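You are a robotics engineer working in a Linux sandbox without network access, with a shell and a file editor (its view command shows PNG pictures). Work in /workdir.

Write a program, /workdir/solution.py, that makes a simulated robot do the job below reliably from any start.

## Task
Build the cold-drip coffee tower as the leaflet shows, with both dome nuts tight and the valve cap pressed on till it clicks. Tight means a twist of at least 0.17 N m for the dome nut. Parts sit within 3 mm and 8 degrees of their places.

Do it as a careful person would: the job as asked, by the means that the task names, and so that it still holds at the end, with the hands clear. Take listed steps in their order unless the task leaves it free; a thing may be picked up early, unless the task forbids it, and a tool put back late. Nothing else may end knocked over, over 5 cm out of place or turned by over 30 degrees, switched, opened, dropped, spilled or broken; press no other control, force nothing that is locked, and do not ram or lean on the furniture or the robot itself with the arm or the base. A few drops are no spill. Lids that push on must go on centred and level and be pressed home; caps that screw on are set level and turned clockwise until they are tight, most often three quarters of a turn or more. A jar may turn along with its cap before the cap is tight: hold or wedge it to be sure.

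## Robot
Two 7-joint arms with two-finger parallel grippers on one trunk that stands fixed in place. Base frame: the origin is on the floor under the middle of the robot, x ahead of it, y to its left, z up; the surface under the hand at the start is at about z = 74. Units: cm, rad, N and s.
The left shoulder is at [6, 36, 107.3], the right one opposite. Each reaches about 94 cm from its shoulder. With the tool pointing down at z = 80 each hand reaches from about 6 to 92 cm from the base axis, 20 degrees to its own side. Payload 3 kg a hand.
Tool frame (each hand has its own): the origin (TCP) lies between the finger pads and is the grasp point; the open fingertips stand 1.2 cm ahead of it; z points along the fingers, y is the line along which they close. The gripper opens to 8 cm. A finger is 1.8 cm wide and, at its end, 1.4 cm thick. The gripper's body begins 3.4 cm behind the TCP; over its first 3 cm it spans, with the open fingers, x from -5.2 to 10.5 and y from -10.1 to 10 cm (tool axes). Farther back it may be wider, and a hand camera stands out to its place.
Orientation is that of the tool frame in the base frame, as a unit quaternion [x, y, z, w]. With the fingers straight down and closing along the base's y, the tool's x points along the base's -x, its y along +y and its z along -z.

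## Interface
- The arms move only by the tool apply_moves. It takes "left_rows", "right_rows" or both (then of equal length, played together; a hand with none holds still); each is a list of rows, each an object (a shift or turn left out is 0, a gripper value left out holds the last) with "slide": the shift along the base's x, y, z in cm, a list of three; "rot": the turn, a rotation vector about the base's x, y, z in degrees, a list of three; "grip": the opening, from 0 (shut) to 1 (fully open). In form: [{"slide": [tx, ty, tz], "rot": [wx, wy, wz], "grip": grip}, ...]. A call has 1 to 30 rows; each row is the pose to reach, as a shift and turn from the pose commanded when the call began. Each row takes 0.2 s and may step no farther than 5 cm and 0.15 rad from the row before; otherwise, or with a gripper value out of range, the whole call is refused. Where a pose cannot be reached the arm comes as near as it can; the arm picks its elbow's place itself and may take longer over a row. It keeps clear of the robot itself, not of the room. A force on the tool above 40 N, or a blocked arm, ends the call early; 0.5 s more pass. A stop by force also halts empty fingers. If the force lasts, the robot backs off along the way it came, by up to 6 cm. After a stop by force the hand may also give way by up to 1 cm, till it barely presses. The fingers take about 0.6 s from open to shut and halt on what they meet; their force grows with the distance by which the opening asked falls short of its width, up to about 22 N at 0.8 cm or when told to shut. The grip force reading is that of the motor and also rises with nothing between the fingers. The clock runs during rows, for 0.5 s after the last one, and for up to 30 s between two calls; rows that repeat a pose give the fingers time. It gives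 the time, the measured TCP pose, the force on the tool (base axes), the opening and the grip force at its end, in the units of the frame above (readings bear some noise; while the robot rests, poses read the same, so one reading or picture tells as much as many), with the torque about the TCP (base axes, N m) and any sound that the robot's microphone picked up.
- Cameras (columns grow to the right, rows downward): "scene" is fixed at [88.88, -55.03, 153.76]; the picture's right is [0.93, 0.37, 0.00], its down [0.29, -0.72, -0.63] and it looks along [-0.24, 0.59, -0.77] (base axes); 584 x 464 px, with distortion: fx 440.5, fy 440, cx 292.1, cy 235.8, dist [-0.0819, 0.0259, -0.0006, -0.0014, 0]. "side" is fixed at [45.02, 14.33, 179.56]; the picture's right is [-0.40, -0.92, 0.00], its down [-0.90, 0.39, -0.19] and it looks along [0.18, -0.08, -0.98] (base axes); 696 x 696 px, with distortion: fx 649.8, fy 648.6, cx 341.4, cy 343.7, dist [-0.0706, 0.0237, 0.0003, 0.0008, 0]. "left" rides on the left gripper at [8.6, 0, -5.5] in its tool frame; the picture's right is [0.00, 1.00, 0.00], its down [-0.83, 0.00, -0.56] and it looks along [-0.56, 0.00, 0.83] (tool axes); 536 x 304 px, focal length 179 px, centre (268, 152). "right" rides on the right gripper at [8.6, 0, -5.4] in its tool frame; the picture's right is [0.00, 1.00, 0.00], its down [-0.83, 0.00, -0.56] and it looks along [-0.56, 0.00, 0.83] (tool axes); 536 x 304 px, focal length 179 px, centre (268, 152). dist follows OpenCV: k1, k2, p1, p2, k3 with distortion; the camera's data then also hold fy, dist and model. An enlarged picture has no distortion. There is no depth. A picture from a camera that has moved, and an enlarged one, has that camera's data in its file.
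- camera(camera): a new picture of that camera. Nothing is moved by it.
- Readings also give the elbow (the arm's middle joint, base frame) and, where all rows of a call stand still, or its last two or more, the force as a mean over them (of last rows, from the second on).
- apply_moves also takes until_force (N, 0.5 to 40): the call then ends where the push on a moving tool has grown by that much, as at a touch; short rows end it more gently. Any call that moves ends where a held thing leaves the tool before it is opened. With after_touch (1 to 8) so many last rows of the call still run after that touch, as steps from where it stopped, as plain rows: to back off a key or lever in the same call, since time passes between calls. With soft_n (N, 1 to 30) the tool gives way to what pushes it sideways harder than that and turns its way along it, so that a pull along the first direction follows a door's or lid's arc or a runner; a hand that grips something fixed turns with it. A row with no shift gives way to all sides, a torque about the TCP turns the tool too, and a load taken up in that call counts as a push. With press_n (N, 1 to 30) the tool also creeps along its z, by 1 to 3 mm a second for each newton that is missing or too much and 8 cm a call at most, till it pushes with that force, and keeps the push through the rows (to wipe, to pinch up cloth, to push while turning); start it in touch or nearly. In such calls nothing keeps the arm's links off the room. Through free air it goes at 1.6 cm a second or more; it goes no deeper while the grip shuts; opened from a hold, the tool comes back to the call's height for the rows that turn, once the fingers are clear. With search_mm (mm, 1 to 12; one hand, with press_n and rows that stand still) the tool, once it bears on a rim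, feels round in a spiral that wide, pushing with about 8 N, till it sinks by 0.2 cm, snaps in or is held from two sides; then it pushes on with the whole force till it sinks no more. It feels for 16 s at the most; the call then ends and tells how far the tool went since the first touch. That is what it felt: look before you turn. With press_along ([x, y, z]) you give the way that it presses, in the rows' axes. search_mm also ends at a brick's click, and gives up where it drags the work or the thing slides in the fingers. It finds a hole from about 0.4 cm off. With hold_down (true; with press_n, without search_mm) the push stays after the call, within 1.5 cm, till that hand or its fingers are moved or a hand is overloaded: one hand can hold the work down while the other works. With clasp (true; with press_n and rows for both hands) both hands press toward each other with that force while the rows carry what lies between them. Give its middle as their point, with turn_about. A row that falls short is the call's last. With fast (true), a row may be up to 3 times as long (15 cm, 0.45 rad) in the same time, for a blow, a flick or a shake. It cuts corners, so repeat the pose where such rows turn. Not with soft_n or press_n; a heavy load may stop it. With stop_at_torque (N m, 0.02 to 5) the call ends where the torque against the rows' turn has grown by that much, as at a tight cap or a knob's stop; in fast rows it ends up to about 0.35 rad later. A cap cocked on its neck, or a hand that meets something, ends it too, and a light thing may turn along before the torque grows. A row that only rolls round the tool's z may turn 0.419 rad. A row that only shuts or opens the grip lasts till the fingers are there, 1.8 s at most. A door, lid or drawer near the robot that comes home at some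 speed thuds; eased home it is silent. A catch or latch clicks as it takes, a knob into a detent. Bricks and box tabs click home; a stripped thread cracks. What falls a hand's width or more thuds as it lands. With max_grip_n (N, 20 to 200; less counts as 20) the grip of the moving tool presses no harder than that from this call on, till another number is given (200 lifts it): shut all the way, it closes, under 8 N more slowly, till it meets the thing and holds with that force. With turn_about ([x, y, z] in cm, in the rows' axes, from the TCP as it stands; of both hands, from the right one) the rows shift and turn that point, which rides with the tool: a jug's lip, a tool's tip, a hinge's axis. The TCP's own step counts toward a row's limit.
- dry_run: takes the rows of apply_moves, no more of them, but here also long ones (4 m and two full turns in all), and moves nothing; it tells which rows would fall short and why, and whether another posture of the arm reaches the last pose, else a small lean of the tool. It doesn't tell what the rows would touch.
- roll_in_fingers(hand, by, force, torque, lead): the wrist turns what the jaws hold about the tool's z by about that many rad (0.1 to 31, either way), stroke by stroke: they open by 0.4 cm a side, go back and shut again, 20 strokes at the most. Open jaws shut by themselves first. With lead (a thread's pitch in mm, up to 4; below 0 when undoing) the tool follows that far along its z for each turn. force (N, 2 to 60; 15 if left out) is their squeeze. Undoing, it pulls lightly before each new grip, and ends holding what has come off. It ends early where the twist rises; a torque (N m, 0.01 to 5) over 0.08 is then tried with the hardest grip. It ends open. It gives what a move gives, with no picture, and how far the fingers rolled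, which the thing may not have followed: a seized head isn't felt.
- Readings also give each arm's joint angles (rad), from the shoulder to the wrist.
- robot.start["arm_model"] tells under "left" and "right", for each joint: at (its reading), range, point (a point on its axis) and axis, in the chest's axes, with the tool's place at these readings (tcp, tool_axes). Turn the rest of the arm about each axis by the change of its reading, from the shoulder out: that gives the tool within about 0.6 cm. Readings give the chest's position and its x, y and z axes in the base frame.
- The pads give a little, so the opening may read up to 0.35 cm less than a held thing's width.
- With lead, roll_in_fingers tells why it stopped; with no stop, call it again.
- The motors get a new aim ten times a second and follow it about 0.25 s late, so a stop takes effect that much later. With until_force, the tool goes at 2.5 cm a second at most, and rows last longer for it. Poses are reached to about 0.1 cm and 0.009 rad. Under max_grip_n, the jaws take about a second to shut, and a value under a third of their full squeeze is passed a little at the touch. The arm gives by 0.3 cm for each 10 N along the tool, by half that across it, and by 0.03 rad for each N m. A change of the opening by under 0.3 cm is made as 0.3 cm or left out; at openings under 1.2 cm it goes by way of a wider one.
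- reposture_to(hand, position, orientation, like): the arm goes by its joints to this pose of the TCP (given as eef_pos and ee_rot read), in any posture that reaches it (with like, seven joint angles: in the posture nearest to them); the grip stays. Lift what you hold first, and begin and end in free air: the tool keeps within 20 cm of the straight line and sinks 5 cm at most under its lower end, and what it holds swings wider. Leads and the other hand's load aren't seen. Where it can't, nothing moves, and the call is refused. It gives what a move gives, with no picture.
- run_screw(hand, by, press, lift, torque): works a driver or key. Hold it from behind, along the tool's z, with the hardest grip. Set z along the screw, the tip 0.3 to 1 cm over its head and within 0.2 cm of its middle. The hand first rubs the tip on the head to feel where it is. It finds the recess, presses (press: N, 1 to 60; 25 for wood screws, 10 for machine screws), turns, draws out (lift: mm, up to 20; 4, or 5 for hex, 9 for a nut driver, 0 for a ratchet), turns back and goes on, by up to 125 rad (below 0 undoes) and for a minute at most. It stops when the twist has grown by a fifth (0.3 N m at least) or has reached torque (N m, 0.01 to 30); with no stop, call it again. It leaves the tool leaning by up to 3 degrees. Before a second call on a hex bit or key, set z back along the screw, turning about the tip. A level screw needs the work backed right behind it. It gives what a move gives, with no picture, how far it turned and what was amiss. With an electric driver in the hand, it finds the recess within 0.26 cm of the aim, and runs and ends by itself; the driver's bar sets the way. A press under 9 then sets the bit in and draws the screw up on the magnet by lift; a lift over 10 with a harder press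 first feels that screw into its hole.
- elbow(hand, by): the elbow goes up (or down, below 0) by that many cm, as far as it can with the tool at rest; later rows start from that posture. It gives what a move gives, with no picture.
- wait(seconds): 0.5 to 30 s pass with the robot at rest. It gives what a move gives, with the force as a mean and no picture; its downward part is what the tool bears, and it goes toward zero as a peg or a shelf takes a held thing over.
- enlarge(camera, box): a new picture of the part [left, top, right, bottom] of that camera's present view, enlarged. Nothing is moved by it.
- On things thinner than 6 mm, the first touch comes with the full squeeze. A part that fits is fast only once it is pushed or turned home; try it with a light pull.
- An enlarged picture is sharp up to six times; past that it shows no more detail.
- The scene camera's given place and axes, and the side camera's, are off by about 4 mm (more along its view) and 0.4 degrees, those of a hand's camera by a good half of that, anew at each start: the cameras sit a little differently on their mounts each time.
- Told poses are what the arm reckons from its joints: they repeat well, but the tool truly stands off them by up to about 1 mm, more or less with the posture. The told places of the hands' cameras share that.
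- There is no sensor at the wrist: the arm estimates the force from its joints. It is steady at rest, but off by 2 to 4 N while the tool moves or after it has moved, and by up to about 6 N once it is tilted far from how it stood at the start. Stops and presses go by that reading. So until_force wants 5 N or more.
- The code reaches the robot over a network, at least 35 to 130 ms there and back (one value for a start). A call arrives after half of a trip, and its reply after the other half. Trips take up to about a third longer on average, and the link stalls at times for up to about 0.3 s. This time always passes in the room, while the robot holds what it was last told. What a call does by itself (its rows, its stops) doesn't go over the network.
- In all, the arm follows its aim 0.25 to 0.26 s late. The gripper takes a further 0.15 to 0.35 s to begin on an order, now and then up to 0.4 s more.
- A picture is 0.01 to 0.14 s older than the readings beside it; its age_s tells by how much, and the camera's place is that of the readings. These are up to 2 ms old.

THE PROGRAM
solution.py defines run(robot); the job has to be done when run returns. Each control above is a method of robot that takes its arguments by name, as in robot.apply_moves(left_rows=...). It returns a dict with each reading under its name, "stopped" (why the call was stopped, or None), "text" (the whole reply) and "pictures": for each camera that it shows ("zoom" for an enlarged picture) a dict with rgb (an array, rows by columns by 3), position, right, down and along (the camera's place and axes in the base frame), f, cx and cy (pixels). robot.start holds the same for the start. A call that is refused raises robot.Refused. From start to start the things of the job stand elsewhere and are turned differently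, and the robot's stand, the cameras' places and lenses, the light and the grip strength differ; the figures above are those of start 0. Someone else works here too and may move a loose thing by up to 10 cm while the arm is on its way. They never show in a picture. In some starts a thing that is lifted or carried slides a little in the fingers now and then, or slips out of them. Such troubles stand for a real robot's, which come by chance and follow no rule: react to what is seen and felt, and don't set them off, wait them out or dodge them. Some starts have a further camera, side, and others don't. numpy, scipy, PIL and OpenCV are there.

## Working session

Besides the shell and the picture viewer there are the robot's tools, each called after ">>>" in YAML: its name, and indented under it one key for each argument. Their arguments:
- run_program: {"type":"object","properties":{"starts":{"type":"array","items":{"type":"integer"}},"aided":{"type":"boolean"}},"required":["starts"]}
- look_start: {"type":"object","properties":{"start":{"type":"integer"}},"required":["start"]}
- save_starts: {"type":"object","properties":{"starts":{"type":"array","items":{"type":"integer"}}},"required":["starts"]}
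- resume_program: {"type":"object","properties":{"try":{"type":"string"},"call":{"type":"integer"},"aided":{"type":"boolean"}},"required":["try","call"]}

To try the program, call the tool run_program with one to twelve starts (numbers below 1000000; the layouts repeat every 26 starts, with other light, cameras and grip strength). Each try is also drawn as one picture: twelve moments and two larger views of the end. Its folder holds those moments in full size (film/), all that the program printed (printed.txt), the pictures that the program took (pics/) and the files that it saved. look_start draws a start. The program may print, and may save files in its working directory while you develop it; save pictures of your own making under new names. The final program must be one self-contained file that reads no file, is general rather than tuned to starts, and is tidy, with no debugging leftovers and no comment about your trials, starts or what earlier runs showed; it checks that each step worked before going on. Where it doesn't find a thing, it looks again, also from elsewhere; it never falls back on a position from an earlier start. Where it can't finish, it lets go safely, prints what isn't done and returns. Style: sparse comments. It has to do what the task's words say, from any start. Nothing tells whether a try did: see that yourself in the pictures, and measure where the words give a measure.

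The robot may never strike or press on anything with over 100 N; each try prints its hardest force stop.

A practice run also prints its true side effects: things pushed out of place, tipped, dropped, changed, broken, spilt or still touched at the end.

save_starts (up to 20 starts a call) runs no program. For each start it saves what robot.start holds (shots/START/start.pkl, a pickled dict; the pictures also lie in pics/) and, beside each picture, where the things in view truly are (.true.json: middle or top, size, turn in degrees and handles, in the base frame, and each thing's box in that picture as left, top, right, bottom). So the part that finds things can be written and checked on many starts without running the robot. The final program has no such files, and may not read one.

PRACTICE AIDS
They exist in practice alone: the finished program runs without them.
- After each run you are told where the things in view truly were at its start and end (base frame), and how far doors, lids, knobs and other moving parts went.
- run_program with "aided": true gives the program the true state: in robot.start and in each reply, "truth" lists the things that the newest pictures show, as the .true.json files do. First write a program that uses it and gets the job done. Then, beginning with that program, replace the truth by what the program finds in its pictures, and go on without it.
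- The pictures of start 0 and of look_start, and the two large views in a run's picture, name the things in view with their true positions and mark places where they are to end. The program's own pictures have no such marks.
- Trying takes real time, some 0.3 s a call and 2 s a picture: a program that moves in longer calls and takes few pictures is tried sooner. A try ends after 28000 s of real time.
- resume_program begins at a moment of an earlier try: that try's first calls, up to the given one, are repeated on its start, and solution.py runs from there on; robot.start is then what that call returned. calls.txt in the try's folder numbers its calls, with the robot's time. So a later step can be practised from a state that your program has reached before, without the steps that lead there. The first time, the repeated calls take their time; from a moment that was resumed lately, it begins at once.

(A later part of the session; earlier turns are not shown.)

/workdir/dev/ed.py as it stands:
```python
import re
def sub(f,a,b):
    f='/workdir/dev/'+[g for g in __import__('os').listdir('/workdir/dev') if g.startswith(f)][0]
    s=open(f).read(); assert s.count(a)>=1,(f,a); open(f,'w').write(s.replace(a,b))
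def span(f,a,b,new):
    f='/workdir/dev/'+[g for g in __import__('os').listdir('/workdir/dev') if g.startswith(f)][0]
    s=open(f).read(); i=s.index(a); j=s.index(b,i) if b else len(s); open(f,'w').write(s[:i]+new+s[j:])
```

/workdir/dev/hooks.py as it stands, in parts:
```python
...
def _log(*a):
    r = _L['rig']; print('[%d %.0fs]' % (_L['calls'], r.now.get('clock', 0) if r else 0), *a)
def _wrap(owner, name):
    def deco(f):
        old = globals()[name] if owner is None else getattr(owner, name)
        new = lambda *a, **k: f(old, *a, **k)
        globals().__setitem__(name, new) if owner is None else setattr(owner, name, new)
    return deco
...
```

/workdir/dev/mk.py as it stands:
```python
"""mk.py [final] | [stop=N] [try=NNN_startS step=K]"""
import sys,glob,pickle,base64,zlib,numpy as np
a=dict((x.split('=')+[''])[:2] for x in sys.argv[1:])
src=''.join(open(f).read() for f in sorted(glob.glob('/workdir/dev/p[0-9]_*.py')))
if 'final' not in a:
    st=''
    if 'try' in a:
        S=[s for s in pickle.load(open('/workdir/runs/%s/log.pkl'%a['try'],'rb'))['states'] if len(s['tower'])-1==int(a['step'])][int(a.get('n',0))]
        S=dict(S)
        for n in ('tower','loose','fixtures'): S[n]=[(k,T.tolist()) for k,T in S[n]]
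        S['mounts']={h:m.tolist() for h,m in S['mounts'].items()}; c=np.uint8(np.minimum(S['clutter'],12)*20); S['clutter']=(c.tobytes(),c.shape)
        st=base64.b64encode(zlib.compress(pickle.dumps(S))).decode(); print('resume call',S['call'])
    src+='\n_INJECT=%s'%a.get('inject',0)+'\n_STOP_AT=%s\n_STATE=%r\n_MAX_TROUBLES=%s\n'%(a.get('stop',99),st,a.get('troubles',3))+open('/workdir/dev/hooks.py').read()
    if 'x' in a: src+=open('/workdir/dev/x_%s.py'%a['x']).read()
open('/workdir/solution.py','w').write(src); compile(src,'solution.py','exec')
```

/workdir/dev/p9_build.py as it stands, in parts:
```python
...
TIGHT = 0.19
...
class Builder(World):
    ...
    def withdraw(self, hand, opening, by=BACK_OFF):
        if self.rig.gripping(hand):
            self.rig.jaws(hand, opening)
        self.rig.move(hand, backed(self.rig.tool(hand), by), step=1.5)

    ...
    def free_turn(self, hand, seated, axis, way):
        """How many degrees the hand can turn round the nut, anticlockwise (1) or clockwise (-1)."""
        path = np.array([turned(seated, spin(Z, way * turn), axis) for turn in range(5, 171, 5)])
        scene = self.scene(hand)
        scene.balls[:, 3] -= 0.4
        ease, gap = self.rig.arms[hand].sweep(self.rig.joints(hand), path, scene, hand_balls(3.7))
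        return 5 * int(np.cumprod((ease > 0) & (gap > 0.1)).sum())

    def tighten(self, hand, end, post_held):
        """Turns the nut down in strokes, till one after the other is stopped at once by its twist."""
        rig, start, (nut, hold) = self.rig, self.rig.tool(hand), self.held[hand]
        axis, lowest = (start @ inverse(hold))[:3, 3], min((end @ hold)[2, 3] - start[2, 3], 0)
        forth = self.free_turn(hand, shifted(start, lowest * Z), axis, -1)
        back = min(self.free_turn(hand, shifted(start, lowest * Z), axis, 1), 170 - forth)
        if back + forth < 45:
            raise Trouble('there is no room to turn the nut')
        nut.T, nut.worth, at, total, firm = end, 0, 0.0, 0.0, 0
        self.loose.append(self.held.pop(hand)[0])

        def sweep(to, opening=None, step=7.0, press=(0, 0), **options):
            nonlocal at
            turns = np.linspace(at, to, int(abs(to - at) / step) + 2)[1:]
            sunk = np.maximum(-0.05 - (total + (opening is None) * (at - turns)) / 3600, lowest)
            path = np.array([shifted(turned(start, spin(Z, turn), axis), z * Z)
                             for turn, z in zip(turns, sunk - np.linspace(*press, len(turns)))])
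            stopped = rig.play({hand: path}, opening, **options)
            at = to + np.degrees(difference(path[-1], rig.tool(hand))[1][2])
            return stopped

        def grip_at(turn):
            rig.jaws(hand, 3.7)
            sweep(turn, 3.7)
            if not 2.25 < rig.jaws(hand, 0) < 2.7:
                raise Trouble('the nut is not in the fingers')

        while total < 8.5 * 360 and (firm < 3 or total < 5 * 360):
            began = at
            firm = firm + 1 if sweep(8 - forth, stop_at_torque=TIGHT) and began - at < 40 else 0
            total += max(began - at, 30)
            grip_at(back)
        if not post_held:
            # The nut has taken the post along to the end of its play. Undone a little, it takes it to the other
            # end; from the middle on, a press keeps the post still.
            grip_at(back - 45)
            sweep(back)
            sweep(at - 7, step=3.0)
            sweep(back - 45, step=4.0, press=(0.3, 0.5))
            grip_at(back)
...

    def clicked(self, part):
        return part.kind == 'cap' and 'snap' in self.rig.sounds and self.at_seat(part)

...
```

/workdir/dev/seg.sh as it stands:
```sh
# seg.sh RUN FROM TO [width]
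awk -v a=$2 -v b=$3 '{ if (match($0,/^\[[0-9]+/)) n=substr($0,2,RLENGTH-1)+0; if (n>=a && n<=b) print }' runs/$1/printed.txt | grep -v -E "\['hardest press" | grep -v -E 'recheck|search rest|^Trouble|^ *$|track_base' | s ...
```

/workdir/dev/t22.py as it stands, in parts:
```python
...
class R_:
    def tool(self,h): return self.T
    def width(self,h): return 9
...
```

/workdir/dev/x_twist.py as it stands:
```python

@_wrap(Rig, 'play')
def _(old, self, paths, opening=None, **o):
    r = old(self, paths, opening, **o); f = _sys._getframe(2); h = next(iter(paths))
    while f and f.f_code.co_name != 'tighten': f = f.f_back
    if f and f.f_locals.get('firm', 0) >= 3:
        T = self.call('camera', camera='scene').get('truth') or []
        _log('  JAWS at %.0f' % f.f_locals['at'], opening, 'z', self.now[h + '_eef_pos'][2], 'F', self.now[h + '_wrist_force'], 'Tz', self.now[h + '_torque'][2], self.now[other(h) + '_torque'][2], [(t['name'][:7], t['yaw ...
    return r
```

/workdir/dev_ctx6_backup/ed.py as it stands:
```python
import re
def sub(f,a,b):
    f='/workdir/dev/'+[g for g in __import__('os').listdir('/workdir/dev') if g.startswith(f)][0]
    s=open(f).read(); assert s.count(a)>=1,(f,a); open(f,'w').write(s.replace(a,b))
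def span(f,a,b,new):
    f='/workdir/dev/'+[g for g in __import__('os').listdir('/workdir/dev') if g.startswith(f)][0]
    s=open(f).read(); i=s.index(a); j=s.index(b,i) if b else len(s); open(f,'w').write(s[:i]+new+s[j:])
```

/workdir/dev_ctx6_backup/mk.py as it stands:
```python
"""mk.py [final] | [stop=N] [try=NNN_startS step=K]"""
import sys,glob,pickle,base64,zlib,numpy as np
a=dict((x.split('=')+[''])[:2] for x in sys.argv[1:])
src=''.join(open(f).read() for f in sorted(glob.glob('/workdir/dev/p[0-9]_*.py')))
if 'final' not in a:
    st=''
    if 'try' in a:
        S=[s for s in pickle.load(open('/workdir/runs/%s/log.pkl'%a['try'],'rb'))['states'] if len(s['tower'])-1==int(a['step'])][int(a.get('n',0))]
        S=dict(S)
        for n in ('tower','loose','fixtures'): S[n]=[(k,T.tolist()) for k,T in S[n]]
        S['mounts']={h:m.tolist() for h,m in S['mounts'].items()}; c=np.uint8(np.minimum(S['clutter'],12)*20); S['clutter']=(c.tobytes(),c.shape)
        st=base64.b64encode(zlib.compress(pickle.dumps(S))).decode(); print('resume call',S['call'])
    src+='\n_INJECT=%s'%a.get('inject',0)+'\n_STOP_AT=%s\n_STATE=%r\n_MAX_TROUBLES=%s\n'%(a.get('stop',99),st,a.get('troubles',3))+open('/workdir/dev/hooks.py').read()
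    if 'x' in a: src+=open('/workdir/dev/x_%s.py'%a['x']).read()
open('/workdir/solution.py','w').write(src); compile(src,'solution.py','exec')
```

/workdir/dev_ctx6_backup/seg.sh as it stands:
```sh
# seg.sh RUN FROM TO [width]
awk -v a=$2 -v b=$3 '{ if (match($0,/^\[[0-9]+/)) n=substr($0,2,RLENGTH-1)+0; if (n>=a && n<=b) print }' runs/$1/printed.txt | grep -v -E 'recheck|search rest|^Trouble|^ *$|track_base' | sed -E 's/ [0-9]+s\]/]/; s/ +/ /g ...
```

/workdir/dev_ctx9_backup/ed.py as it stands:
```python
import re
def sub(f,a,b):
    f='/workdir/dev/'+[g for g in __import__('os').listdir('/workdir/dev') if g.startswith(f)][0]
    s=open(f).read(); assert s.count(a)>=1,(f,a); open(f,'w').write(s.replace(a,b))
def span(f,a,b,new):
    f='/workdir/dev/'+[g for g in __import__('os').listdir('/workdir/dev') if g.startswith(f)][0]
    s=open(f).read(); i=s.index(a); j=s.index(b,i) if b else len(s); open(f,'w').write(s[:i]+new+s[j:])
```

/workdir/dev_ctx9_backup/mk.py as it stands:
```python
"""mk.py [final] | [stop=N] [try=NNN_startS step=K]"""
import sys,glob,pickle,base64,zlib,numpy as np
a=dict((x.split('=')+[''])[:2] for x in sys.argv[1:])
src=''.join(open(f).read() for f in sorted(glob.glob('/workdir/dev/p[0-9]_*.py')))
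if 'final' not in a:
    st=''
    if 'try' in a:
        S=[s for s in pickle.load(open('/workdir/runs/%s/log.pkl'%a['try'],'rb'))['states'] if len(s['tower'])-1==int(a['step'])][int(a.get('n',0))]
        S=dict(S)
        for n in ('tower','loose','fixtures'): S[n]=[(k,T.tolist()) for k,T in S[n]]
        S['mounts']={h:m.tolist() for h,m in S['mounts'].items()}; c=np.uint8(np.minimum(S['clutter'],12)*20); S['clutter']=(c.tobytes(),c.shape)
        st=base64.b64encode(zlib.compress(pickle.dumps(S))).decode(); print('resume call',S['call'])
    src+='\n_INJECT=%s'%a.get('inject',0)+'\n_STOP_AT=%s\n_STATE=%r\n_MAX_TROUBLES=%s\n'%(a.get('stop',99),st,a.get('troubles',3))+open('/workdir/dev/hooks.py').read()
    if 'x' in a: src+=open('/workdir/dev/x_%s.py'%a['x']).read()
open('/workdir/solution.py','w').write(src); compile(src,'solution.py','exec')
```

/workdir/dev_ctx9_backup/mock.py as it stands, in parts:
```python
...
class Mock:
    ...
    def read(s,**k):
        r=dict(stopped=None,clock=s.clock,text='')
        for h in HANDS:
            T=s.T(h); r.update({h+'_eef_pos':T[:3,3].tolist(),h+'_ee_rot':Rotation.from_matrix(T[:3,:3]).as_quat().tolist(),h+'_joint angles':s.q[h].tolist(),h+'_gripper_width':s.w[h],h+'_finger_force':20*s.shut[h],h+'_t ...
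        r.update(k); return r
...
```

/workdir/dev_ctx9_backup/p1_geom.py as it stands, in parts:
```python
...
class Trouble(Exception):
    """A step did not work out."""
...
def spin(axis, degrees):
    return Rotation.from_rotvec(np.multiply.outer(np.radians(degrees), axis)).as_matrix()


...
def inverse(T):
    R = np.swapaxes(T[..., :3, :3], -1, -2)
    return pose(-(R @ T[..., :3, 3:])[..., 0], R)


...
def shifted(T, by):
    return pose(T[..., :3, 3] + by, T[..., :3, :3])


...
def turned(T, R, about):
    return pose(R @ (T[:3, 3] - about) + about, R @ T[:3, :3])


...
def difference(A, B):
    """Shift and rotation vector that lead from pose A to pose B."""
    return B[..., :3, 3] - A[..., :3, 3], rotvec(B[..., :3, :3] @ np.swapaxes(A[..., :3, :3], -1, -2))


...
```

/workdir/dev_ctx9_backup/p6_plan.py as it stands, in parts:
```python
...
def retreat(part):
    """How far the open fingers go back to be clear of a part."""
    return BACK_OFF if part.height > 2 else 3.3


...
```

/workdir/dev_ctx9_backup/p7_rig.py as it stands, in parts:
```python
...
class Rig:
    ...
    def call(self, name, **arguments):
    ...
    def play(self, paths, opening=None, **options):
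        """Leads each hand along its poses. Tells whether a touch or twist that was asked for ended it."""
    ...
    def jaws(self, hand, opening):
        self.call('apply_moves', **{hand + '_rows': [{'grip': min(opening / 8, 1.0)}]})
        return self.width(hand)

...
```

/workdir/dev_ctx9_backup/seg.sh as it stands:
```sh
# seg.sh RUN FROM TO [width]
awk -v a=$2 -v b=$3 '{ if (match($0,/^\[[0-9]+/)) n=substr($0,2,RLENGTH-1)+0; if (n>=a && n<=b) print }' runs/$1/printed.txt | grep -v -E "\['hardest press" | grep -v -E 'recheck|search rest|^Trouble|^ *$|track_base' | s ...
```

>>> resume_program:
  try: "027_start86"
  call: 669
  aided: true

```text
start 86: the program ran to its end; ended at 1359 s after 163 calls; force stops 0; side effects: none; picture: runs/029_start86/film.png
truly, at the start (base frame, cm): tower base middle [75.2, -10.1, 76.1], turned -11.0 degrees; lower post middle [82.5, -24.7, 81.8], turned -86.0 degrees; upper post middle [83.1, -33.9, 81.1], turned -86.0 degrees; tower shelf middle [54.0, -39.2, 74.6], turned 89.0 degrees; lower post middle [82.8, -29.3, 81.8], turned -86.0 degrees; upper post middle [83.4, -38.5, 81.1], turned -86.0 degrees; tower shelf middle [71.3, -28.8, 76.0], turned -88.0 degrees; coffee flask middle [62.6, 12.9, 77.9], turned 86.0 degrees; flask funnel middle [66.2, 4.9, 74.8], turned 166.0 degrees; brew glass middle [92.9, 27.7, 78.2], turned 1.0 degrees; water tank middle [78.5, 4.2, 78.8], turned -95.0 degrees; filter disc middle [57.3, -0.3, 76.2], turned -12.0 degrees; drip sieve middle [69.2, 24.7, 74.7], turned -155.0 degrees; valve needle middle [83.7, -43.2, 79.8], turned -86.0 degrees; tank lid middle [53.3, 11.8, 74.8], turned 120.0 degrees; dome nut middle [67.8, -40.1, 74.9], turned 178.0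 degrees
truly, at the end (base frame, cm): tower base middle [75.2, -10.1, 76.1], turned -11.0 degrees; lower post middle [81.8, -11.4, 83.7], turned -104.0 degrees; upper post middle [81.8, -11.4, 95.1], turned -108.0 degrees; tower shelf middle [75.2, -10.1, 99.6], turned 168.0 degrees; lower post middle [68.5, -8.8, 83.7], turned -11.0 degrees; upper post middle [68.5, -8.8, 95.1], turned -11.0 degrees; tower shelf middle [75.2, -10.1, 88.4], turned -11.0 degrees; coffee flask middle [75.1, -10.1, 80.2], turned 60.0 degrees; flask funnel middle [75.1, -10.1, 84.1], turned 154.0 degrees; brew glass middle [75.2, -10.0, 90.6], turned -11.0 degrees; water tank middle [78.5, 4.2, 78.8], turned -95.0 degrees; filter disc middle [75.1, -10.0, 91.8], turned -35.0 degrees; drip sieve middle [75.2, -10.0, 95.0], turned 163.0 degrees; valve needle middle [83.7, -43.2, 79.8], turned -86.0 degrees; tank lid middle [53.3, 11.8, 74.8], turned 120.0 degrees; dome nut middle [68.5, -8.8, 101.1], turned -174.0 degrees
                                                                                                                                                                                                                                                                                                                                                                                                                                                                                                                                                                                                                                                                                                                                                                                                                                                                                                                                                                                                                                                                                                                                                                                                                                                                                                                                                                                                                                  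                                                                                                                                                                                                                                                                                                                                                                                                                                                                                                                                                                                                                                                                                                                                                                                                                                                                                                                                                                                                                                                                                                                               
[832 1359s] END tower 13 real 703
```

```bash
cd /workdir; sh dev/seg.sh 029_start86 669 840 330 | grep -E "JAWS|TROUBLE|stroke True" | cut -c1-260 | tail -16
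```

```text
[804] JAWS at 68 3.7 z 101.89 F [0.9,0.3,-1.3] Tz -0.01 0.29 [('lower p',-105.0,0,82),('upper p',-109.0,0,82),('tower s',168.0,0,75),('tower s',-11.0,0,75)]
[808] JAWS at 70 3.7 z 101.83 F [0.9,1.0,-1.8] Tz -0.03 0.3 [('lower p',-105.0,0,82),('upper p',-109.0,0,82),('tower s',168.0,0,75),('tower s',-11.0,0,75)]
[811] JAWS at 25 None z 101.85 F [2.2,0.4,-0.8] Tz -0.09 0.42 [('lower p',-105.0,0,82),('upper p',-107.0,0,82),('tower s',168.0,0,75),('tower s',-11.0,0,75)]
[813] JAWS at 70 None z 101.83 F [0.6,-0.3,-1.7] Tz -0.09 0.36 [('lower p',-104.0,0,82),('upper p',-108.0,0,82),('tower s',168.0,0,75),('tower s',-11.0,0,75)]
[815] JAWS at 63 None z 101.81 F [1.5,-0.4,4.8] Tz 0.27 0.32 [('lower p',-104.0,0,82),('upper p',-108.0,0,82),('tower s',168.0,0,75),('tower s',-11.0,0,75)]
[818] JAWS at 25 3.7 z 101.54 F [1.2,1.1,-1.5] Tz 0.01 0.16 [('lower p',-104.0,0,82),('upper p',-108.0,0,82),('tower s',168.0,0,75),('tower s',-11.0,0,75)]
[821] JAWS at 70 None z 101.74 F [4.2,0.5,-5.2] Tz 0.25 0.01 [('lower p',-105.0,1,82),('upper p',-109.0,1,82),('tower s',168.0,1,75),('tower s',-12.0,0,75)]
[824] JAWS at 33 None z 105.01 F [1.4,0.5,-1.4] Tz 0.06 0.27 [('lower p',-105.0,0,82),('upper p',-108.0,0,82),('tower s',168.0,0,75),('tower s',-11.0,0,75)]
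```

```bash
cd /workdir; python3 - <<'EOF'
s=open('/workdir/dev/p9_build.py').read()
a=s.index("    def tighten("); b=s.index("        while total < 8.5")
import textwrap
body=s[a:b]+'''        def say(w):
            T = rig.call('camera', camera='scene').get('truth') or []; n = rig.now
            _log('  JAWS', w, 'at %.0f' % at, 'z', n[hand + '_eef_pos'][2], 'F', n[hand + '_wrist_force'], 'Tz', n[hand + '_torque'][2], 'w', rig.width(hand), [(t['name'][:7], t['yaw']) for t in T if 'post' in t['name'] and t['centre'][0] > 75 or 'shelf' in t['name']])
        say('start'); sweep(at - 10); say('f10'); sweep(at - 20); say('f20'); sweep(8 - forth); say('f'); total += 70
        grip_at(back); say('grip'); sweep(8 - forth); say('f'); total += back + forth - 8
        sweep(at + 10); say('r10'); sweep(at + 30); say('r30'); sweep(at - 7); say('f7'); grip_at(back); say('grip')
        while total < 8.5 * 360 and (firm < 3 or total < 5 * 360):
            began = at
            firm = firm + 1 if sweep(8 - forth, press=(0.3, 0.45), stop_at_torque=TIGHT) and began - at < 40 else 0
            total += max(began - at, 30); say('pressed')
            grip_at(back)
        sweep(back - 37, step=3.0); say('slip')
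        self.withdraw(hand, 3.7, retreat(nut))
'''
open('/workdir/dev/x_twist.py','w').write('\n'+textwrap.dedent(body)+'Builder.tighten = tighten\n')
EOF
python3 dev/mk.py x=twist stop=13 try=027_start86 step=12
```

```text
resume call 669
```

>>> resume_program:
  try: "027_start86"
  call: 669
  aided: true

```text
start 86: the program ran to its end; ended at 1365 s after 183 calls; force stops 0; side effects: none; picture: runs/030_start86/film.png
truly, at the start (base frame, cm): tower base middle [75.2, -10.1, 76.1], turned -11.0 degrees; lower post middle [82.5, -24.7, 81.8], turned -86.0 degrees; upper post middle [83.1, -33.9, 81.1], turned -86.0 degrees; tower shelf middle [54.0, -39.2, 74.6], turned 89.0 degrees; lower post middle [82.8, -29.3, 81.8], turned -86.0 degrees; upper post middle [83.4, -38.5, 81.1], turned -86.0 degrees; tower shelf middle [71.3, -28.8, 76.0], turned -88.0 degrees; coffee flask middle [62.6, 12.9, 77.9], turned 86.0 degrees; flask funnel middle [66.2, 4.9, 74.8], turned 166.0 degrees; brew glass middle [92.9, 27.7, 78.2], turned 1.0 degrees; water tank middle [78.5, 4.2, 78.8], turned -95.0 degrees; filter disc middle [57.3, -0.3, 76.2], turned -12.0 degrees; drip sieve middle [69.2, 24.7, 74.7], turned -155.0 degrees; valve needle middle [83.7, -43.2, 79.8], turned -86.0 degrees; tank lid middle [53.3, 11.8, 74.8], turned 120.0 degrees; dome nut middle [67.8, -40.1, 74.9], turned 178.0 degrees
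truly, at the end (base frame, cm): tower base middle [75.2, -10.1, 76.1], turned -11.0 degrees; lower post middle [81.8, -11.4, 83.6], turned -105.0 degrees; upper post middle [81.8, -11.4, 95.1], turned -108.0 degrees; tower shelf middle [75.2, -10.1, 99.6], turned 169.0 degrees; lower post middle [68.5, -8.8, 83.6], turned -11.0 degrees; upper post middle [68.5, -8.8, 95.1], turned -11.0 degrees; tower shelf middle [75.2, -10.1, 88.4], turned -11.0 degrees; coffee flask middle [75.1, -10.1, 80.2], turned 60.0 degrees; flask funnel middle [75.1, -10.1, 84.1], turned 154.0 degrees; brew glass middle [75.2, -10.0, 90.6], turned -11.0 degrees; water tank middle [78.5, 4.2, 78.8], turned -95.0 degrees; filter disc middle [75.1, -10.0, 91.7], turned -35.0 degrees; drip sieve middle [75.1, -10.1, 94.9], turned 163.0 degrees; valve needle middle [83.7, -43.2, 79.8], turned -86.0 degrees; tank lid middle [53.3, 11.8, 74.8], turned 120.0 degrees; dome nut middle [68.5, -8.8, 101.1], turned -174.0 degrees
                                                                                                                                                                                                                                                                                                                                                                                                                                                                                                                                                                                                                                                                                                                                                                                                                                                                                                                                                                                                                                                                                                                                                                                                                                                                                                                                                                                                                                           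                                                                                                                                                                                                                                                                                                                                                                                                                                                                                                                                                                                                                                                                                                                                                                                                                                                                                                                                                                                                                                                                                                                      
[852 1365s] END tower 13 real 691
```

```bash
cd /workdir; sh dev/seg.sh 030_start86 669 900 330 | grep -E "JAWS|TROUBLE|BUG" | cut -c1-200 | tail -36
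```

```text
[708] JAWS start at 0 z 102.52 F [1.4,1.7,-0.9] Tz -0.1 w 2.41 [('lower p',-102.0),('upper p',-102.0),('tower s',169.0),('tower s',-11.0)]
[710] JAWS f10 at -10 z 102.53 F [1.7,0.7,-0.7] Tz 0.12 w 2.41 [('lower p',-102.0),('upper p',-106.0),('tower s',169.0),('tower s',-11.0)]
[712] JAWS f20 at -30 z 102.52 F [0.2,0.0,1.6] Tz 0.05 w 2.41 [('lower p',-102.0),('upper p',-106.0),('tower s',169.0),('tower s',-11.0)]
[714] JAWS f at -67 z 102.5 F [2.0,0.6,3.6] Tz -0.13 w 2.41 [('lower p',-102.0),('upper p',-106.0),('tower s',169.0),('tower s',-11.0)]
[718] JAWS grip at 70 z 102.27 F [-0.1,1.4,-1.0] Tz 0.02 w 2.39 [('lower p',-102.0),('upper p',-106.0),('tower s',169.0),('tower s',-11.0)]
[720] JAWS f at -67 z 102.36 F [-1.5,1.0,-4.3] Tz 0.05 w 2.39 [('lower p',-104.0),('upper p',-108.0),('tower s',169.0),('tower s',-11.0)]
[722] JAWS r10 at -57 z 102.34 F [0.2,1.2,-4.3] Tz -0.03 w 2.39 [('lower p',-104.0),('upper p',-100.0),('tower s',169.0),('tower s',-11.0)]
[724] JAWS r30 at -27 z 102.44 F [-0.8,1.2,-6.5] Tz -0.07 w 2.38 [('lower p',-100.0),('upper p',-96.0),('tower s',168.0),('tower s',-11.0)]
[726] JAWS f7 at -34 z 102.41 F [0.2,-0.1,-4.3] Tz -0.09 w 2.38 [('lower p',-100.0),('upper p',-103.0),('tower s',169.0),('tower s',-11.0)]
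[730] JAWS grip at 70 z 102.38 F [0.5,1.3,-1.3] Tz -0.04 w 2.42 [('lower p',-100.0),('upper p',-102.0),('tower s',169.0),('tower s',-11.0)]
[732] JAWS pressed at -39 z 102.35 F [1.3,1.1,-0.8] Tz -0.11 w 2.42 [('lower p',-100.0),('upper p',-101.0),('tower s',169.0),('tower s',-11.0)]
[737] JAWS pressed at -67 z 102.33 F [1.1,0.8,5.1] Tz -0.17 w 2.38 [('lower p',-100.0),('upper p',-103.0),('tower s',169.0),('tower s',-11.0)]
[742] JAWS pressed at 17 z 101.87 F [0.7,0.1,-2.4] Tz -0.04 w 2.43 [('lower p',-105.0),('upper p',-102.0),('tower s',169.0),('tower s',-11.0)]
[747] JAWS pressed at 48 z 102.41 F [-0.3,0.4,-0.9] Tz -0.01 w 2.4 [('lower p',-104.0),('upper p',-101.0),('tower s',169.0),('tower s',-11.0)]
[752] JAWS pressed at -67 z 102.24 F [0.5,0.4,3.9] Tz 0.02 w 2.38 [('lower p',-104.0),('upper p',-105.0),('tower s',169.0),('tower s',-11.0)]
[757] JAWS pressed at -67 z 101.84 F [0.8,0.6,-0.9] Tz 0.04 w 2.43 [('lower p',-105.0),('upper p',-109.0),('tower s',169.0),('tower s',-11.0)]
[762] JAWS pressed at -52 z 102.18 F [1.4,0.0,-0.7] Tz 0.04 w 2.38 [('lower p',-105.0),('upper p',-104.0),('tower s',169.0),('tower s',-11.0)]
[767] JAWS pressed at -67 z 102.17 F [0.6,0.0,4.8] Tz 0.07 w 2.38 [('lower p',-105.0),('upper p',-105.0),('tower s',169.0),('tower s',-11.0)]
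[772] JAWS pressed at 50 z 101.71 F [-0.4,1.6,-1.3] Tz 0.09 w 2.43 [('lower p',-105.0),('upper p',-107.0),('tower s',169.0),('tower s',-11.0)]
[777] JAWS pressed at -67 z 102.11 F [-0.1,-0.1,6.2] Tz 0.02 w 2.41 [('lower p',-105.0),('upper p',-108.0),('tower s',169.0),('tower s',-11.0)]
[782] JAWS pressed at -67 z 101.69 F [2.6,-0.9,-1.0] Tz 0.02 w 2.4 [('lower p',-105.0),('upper p',-108.0),('tower s',169.0),('tower s',-11.0)]
[787] JAWS pressed at -67 z 102.01 F [0.0,-0.6,5.8] Tz 0.04 w 2.43 [('lower p',-105.0),('upper p',-108.0),('tower s',169.0),('tower s',-11.0)]
[792] JAWS pressed at -67 z 101.65 F [2.6,-1.3,1.7] Tz 0.01 w 2.38 [('lower p',-105.0),('upper p',-108.0),('tower s',169.0),('tower s',-11.0)]
[797] JAWS pressed at -10 z 101.89 F [0.9,0.2,-0.7] Tz -0.02 w 2.43 [('lower p',-105.0),('upper p',-107.0),('tower s',169.0),('tower s',-11.0)]
[802] JAWS pressed at 53 z 102.02 F [0.9,0.7,-1.0] Tz 0.0 w 2.4 [('lower p',-105.0),('upper p',-104.0),('tower s',169.0),('tower s',-11.0)]
[807] JAWS pressed at -67 z 101.86 F [0.9,-0.8,3.4] Tz -0.03 w 2.39 [('lower p',-105.0),('upper p',-106.0),('tower s',169.0),('tower s',-11.0)]
[812] JAWS pressed at -67 z 101.63 F [4.9,-0.3,1.1] Tz 0.02 w 2.43 [('lower p',-105.0),('upper p',-108.0),('tower s',169.0),('tower s',-11.0)]
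[817] JAWS pressed at 8 z 101.86 F [0.5,-0.1,-0.4] Tz 0.01 w 2.38 [('lower p',-105.0),('upper p',-107.0),('tower s',169.0),('tower s',-11.0)]
[822] JAWS pressed at -67 z 101.87 F [3.3,0.0,5.1] Tz -0.01 w 2.38 [('lower p',-105.0),('upper p',-108.0),('tower s',169.0),('tower s',-11.0)]
[827] JAWS pressed at 45 z 101.66 F [0.9,0.4,0.1] Tz -0.24 w 2.43 [('lower p',-105.0),('upper p',-108.0),('tower s',169.0),('tower s',-11.0)]
[832] JAWS pressed at 55 z 101.88 F [-0.7,1.1,-1.0] Tz -0.33 w 2.38 [('lower p',-105.0),('upper p',-108.0),('tower s',169.0),('tower s',-11.0)]
[837] JAWS pressed at 68 z 101.94 F [-0.7,2.7,0.2] Tz -0.37 w 2.42 [('lower p',-105.0),('upper p',-108.0),('tower s',168.0),('tower s',-12.0)]
[842] JAWS slip at 33 z 102.01 F [1.7,0.6,-2.2] Tz 0.14 w 2.42 [('lower p',-105.0),('upper p',-109.0),('tower s',168.0),('tower s',-12.0)]
```

```bash
cd /workdir; cat > /tmp/e5.py <<'EOF'
exec(open('/workdir/dev/ed.py').read())
span('p9', "    def tighten(", "    def clicked", '''    def tighten(self, hand, end, post_held):
        """Turns the nut down in strokes, till one after the other is stopped at once by its twist. A post that
        is not held would turn along: then the strokes are short, and press on it."""
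        rig, start, (nut, hold) = self.rig, self.rig.tool(hand), self.held[hand]
        axis, lowest = (start @ inverse(hold))[:3, 3], min((end @ hold)[2, 3] - start[2, 3], 0)
        span, press = (170, {}) if post_held else (75, {'press_n': 11, 'press_along': [0, 0, -1]})
        forth = min(self.free_turn(hand, shifted(start, lowest * Z), axis, -1), span)
        back = min(self.free_turn(hand, shifted(start, lowest * Z), axis, 1), span - forth)
        if back + forth < 45:
            raise Trouble('there is no room to turn the nut')
        nut.T, nut.worth, at, total, firm = end, 0, 0.0, 0.0, 0
        self.loose.append(self.held.pop(hand)[0])

        def sweep(to, opening=None, step=7.0, **options):
            turns = np.r_[[at] * 3 * ('press_n' in options), np.linspace(at, to, int(abs(to - at) / step) + 2)[1:]]
            sunk = np.maximum(-0.05 - (total + (opening is None) * (at - turns)) / 3600, lowest)
            path = np.array([shifted(turned(start, spin(Z, turn), axis), z * Z) for turn, z in zip(turns, sunk)])
            stopped = rig.play({hand: path}, opening, **options)
            return stopped, to + np.degrees(difference(path[-1], rig.tool(hand))[1][2])

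        while total < 8.5 * 360 and (firm < 3 or total < 5 * 360):
            stopped, reached = sweep(8 - forth, stop_at_torque=TIGHT, **press)
            firm = firm + 1 if stopped and at - reached < 40 else 0
            total, at = total + max(at - reached, 30), reached
            rig.jaws(hand, 3.7)
            at = sweep(back, 3.7)[1]
            if not 2.25 < rig.jaws(hand, 0) < 2.7:
                raise Trouble('the nut is not in the fingers')
        sweep(back - 37, step=3.0)
        self.withdraw(hand, 3.7, retreat(nut))

''')
EOF
python3 /tmp/e5.py; cat > dev/x_twist.py <<'EOF'

@_wrap(Rig, 'play')
def _(old, self, paths, opening=None, **o):
    r = old(self, paths, opening, **o); f = _sys._getframe(2); h = next(iter(paths))
    while f and f.f_code.co_name != 'tighten': f = f.f_back
    if f and opening is None:
        t = self.now['text']; T = self.call('camera', camera='scene').get('truth') or []
        _log('  JAWS tot %.0f' % f.f_locals['total'], r, 'z', self.now[h + '_eef_pos'][2], 'F', self.now[h + '_wrist_force'], 'Tz', self.now[h + '_torque'][2], 'w', self.width(h), [t['yaw'] for t in T if 'post' in t['name'] and t['centre'][0] > 75 or 'shelf' in t['name']])
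    return r
EOF
python3 dev/mk.py x=twist stop=13 try=027_start86 step=12
```

```text
resume call 669
```

>>> resume_program:
  try: "027_start86"
  call: 669
  aided: true

```text
start 86: the program ran to its end; ended at 1391 s after 298 calls; force stops 0; side effects: dt high1 is still touched; dt nut1 is still touched; picture: runs/031_start86/film.png
truly, at the start (base frame, cm): tower base middle [75.2, -10.1, 76.1], turned -11.0 degrees; lower post middle [82.5, -24.7, 81.8], turned -86.0 degrees; upper post middle [83.1, -33.9, 81.1], turned -86.0 degrees; tower shelf middle [54.0, -39.2, 74.6], turned 89.0 degrees; lower post middle [82.8, -29.3, 81.8], turned -86.0 degrees; upper post middle [83.4, -38.5, 81.1], turned -86.0 degrees; tower shelf middle [71.3, -28.8, 76.0], turned -88.0 degrees; coffee flask middle [62.6, 12.9, 77.9], turned 86.0 degrees; flask funnel middle [66.2, 4.9, 74.8], turned 166.0 degrees; brew glass middle [92.9, 27.7, 78.2], turned 1.0 degrees; water tank middle [78.5, 4.2, 78.8], turned -95.0 degrees; filter disc middle [57.3, -0.3, 76.2], turned -12.0 degrees; drip sieve middle [69.2, 24.7, 74.7], turned -155.0 degrees; valve needle middle [83.7, -43.2, 79.8], turned -86.0 degrees; tank lid middle [53.3, 11.8, 74.8], turned 120.0 degrees; dome nut middle [67.8, -40.1, 74.9], turned 178.0 degrees
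truly, at the end (base frame, cm): tower base middle [75.2, -10.1, 76.1], turned -11.0 degrees; lower post middle [81.8, -11.4, 83.7], turned -102.0 degrees; upper post middle [81.8, -11.3, 95.1], turned -102.0 degrees; tower shelf middle [75.1, -10.0, 99.6], turned 168.0 degrees; lower post middle [68.5, -8.7, 83.7], turned -11.0 degrees; upper post middle [68.5, -8.7, 95.1], turned -11.0 degrees; tower shelf middle [75.1, -10.0, 88.4], turned -11.0 degrees; coffee flask middle [75.1, -10.1, 80.2], turned 60.0 degrees; flask funnel middle [75.1, -10.1, 84.1], turned 154.0 degrees; brew glass middle [75.1, -10.0, 90.6], turned -11.0 degrees; water tank middle [78.5, 4.2, 78.8], turned -95.0 degrees; filter disc middle [75.1, -10.0, 91.8], turned -35.0 degrees; drip sieve middle [75.2, -10.0, 95.0], turned 163.0 degrees; valve needle middle [83.7, -43.2, 79.8], turned -86.0 degrees; tank lid middle [53.3, 11.8, 74.8], turned 120.0 degrees; dome nut middle [68.5, -8.6, 101.1], turned -175.0 degrees
                                                                                                                                                                                                                                                                                                                                                                                                                                                                                                                                                                                                                                                                                                                                                                                                                                                                                                                                                                                                                                                                                                                                                                                                                                                                                                                                                                                                                                           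                                                                                                                                                                                                                                                                                                                                                                                                                                                                                                                                                                                                                                                                                                                                                                                                                                                                                                                                                                                                                                                                                                                      
[967 1391s] END tower 12 real 414
```

```bash
cd /workdir; sh dev/seg.sh 031_start86 669 1200 330 | grep -E "JAWS|TROUBLE|BUG|apply_moves" | cut -c1-140 | awk 'NR<14 || NR%2==0' | tail -42
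```

```text
[694] apply_moves ['stopped in row 5 (right hand): the held thing left the tool; the commanded pose is now the measured one']
[694] TROUBLE ('stopped in row 5 (right hand): the held thing left the tool; the commanded pose is now the measured one',) do_step>screw_on>
[782] apply_moves ['heard: thud','stopped in row 4 (right hand): the held thing left the tool; the commanded pose is now the measured one']
[782] TROUBLE ('stopped in row 4 (right hand): the held thing left the tool; the commanded pose is now the measured one',) do_step>screw_on>
[886] apply_moves ['the right tool went since the first touch: [-0.4,0.55,-0.91]','stopped in row 2 (right hand): it sank and bears again,or
[888] JAWS tot 0 False z 101.92 F [-1.2,0.0,10.0] Tz -0.06 w 2.38 [-102.0,-102.0,168.0,-11.0]
[891] TROUBLE ('the nut is not in the fingers',) run>build>carry_on>do_step>screw_on>tighten
[967] TROUBLE ('the hand met something on its way to the nut',) run>build>carry_on>do_step>screw_on>grasp
 if _L['troubles'] > _MAX_TROUBLES: raise _Stop('too many troubles')
```

```bash
cd /workdir && ls dev | head -80 && wc -l dev/p[0-9]_*.py && sh dev/seg.sh 031_start86 860 970 170 | head -130
```

```text
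all.sh
all4.sh
base0.py
dbg.py
e1.py
e10.py
e11.py
e2.py
e3.py
e4.py
e5.py
e6.py
e7.py
e8.py
e9.py
ed.py
found0.pkl
found1.pkl
found10.pkl
found11.pkl
found12.pkl
found13.pkl
found14.pkl
found15.pkl
found16.pkl
found17.pkl
found18.pkl
found19.pkl
found2.pkl
found3.pkl
found4.pkl
found5.pkl
found6.pkl
found7.pkl
found8.pkl
found9.pkl
grid.py
hooks.py
lg.sh
lib.py
mk.py
mock.py
mont.py
mounts.pkl
p1_geom.py
p2_parts.py
p3_view.py
p4_find.py
p5_arm.py
p6_plan.py
p7_rig.py
p8_world.py
p9_build.py
rk.sh
seg.sh
st.py
t1.py
t10.py
t11.py
t12.py
t13.py
t14.py
t15.py
t16.py
t17.py
t18.py
t19.py
t2.py
t20.py
t21.py
t22.py
t23.py
t3.py
t4.py
t5.py
t6.py
t7.py
t8.py
t9.py
tl.sh
   149 dev/p1_geom.py
   157 dev/p2_parts.py
   229 dev/p3_view.py
   297 dev/p4_find.py
   217 dev/p5_arm.py
   168 dev/p6_plan.py
   131 dev/p7_rig.py
   199 dev/p8_world.py
   530 dev/p9_build.py
  2077 total
[862] held nut shares [([35],35,3)] slid(tool) [-0.02 0. -0.09] swung [0. -0. 0.] w 2.40 v2 
[869] track upper post v2 share 0.84 moved [0.01 -0.07 -0. ] turn [0.25 -0.06 1.28] ERR [-0.02 -0.02 -0.08] tilt 0.3/0 yaw 1.2
[873] feel 10 met False left [-0.02 0. -0.06] F [0.1,2.5,2.4]
[879] held nut shares [([37],37,3)] slid(tool) [-0.02 -0. -0.07] swung [-0. -0.02 0. ] w 2.39 v1 
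[879] track upper post v1 share 0.54 moved [0.01 0.05 -0. ] turn [-0.26 -0.04 -0.01] ERR [0. 0.17 -0.08] tilt 0.3/0 yaw 2.0
[881] held nut shares [([42],42,3)] slid(tool) [-0. -0. -0.] swung [-0. -0. 0.] w 2.39 v1 
[881] track upper post v1 share 0.52 moved [-0.07 -0.01 -0. ] turn [0.06 -0.42 0.12] ERR [-0.06 0.16 -0.08] tilt 0.5/0 yaw 2.1
[885] feel 8 met True left [-0.02 0.09 1.92] F [1.7,0.1,-0.2]
[886] apply_moves ['the right tool went since the first touch: [-0.4,0.55,-0.91]','stopped in row 2 (right hand): it sank and bears again,or is held from two sides; the c
[886] round moved [-0.39 0.49 -0.93] F [0.2,0.6,-0.3]
[886] free turn -1 40
[886] free turn 1 120
[888] JAWS tot 0 False z 101.92 F [-1.2,0.0,10.0] Tz -0.06 w 2.38 [-102.0,-102.0,168.0,-11.0]
[891] TROUBLE ('the nut is not in the fingers',) run>build>carry_on>do_step>screw_on>tighten
[950] lean frame v2 share 0.75 moved [-0.04 -0.02 -0.01] turn [-0.11 0.02 -0.1 ] 
[950] lean no [74,74,74,37,33] ERR [0.09 0.19 -0.08] tilt 0.1/0 yaw 1.0
[950] awkward [('nut',16.1)]
[950] STEP 12 nut real 380
[953] track upper post v2 share 0.81 moved [0.02 -0.07 -0. ] turn [0.09 -0.19 1.49] ERR [-0.02 -0.02 -0.08] tilt 0.2/0 yaw 1.5
[957] feel 10 met False left [-0.06 -0.15 -0.03] F [-0.8,2.1,2.9]
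[963] refit nut v2 merit 0.46 share 0.31 moved [0.27 0.25 0. ] 
[967] feel 10 met True left [-0.29 -0.07 1.05] F [-0.4,0.8,-0.4]
[967] TROUBLE ('the hand met something on its way to the nut',) run>build>carry_on>do_step>screw_on>grasp
Traceback (most recent call last):
 File "solution.py",line 2227,in _
 try: old(robot)
 ~~~^^^^^^^
 File "solution.py",line 2077,in run
 Builder(robot).build()
 ~~~~~~~~~~~~~~~~~~~~^^
 File "solution.py",line 2047,in build
 self.carry_on(failures[len(self.tower)])
 ~~~~~~~~~~~~~^^^^^^^^^^^^^^^^^^^^^^^^^^^
 File "solution.py",line 2096,in <lambda>
 new = lambda *a,**k: f(old,*a,**k)
 ~^^^^^^^^^^^^^^
 File "solution.py",line 2208,in _
 if _L['troubles'] > _MAX_TROUBLES: raise _Stop('too many troubles')
 ^^^^^^^^^^^^^^^^^^^^^^^^^^^^^^^^
<run_path>._Stop: too many troubles
[967] END tower 12 real 414
```

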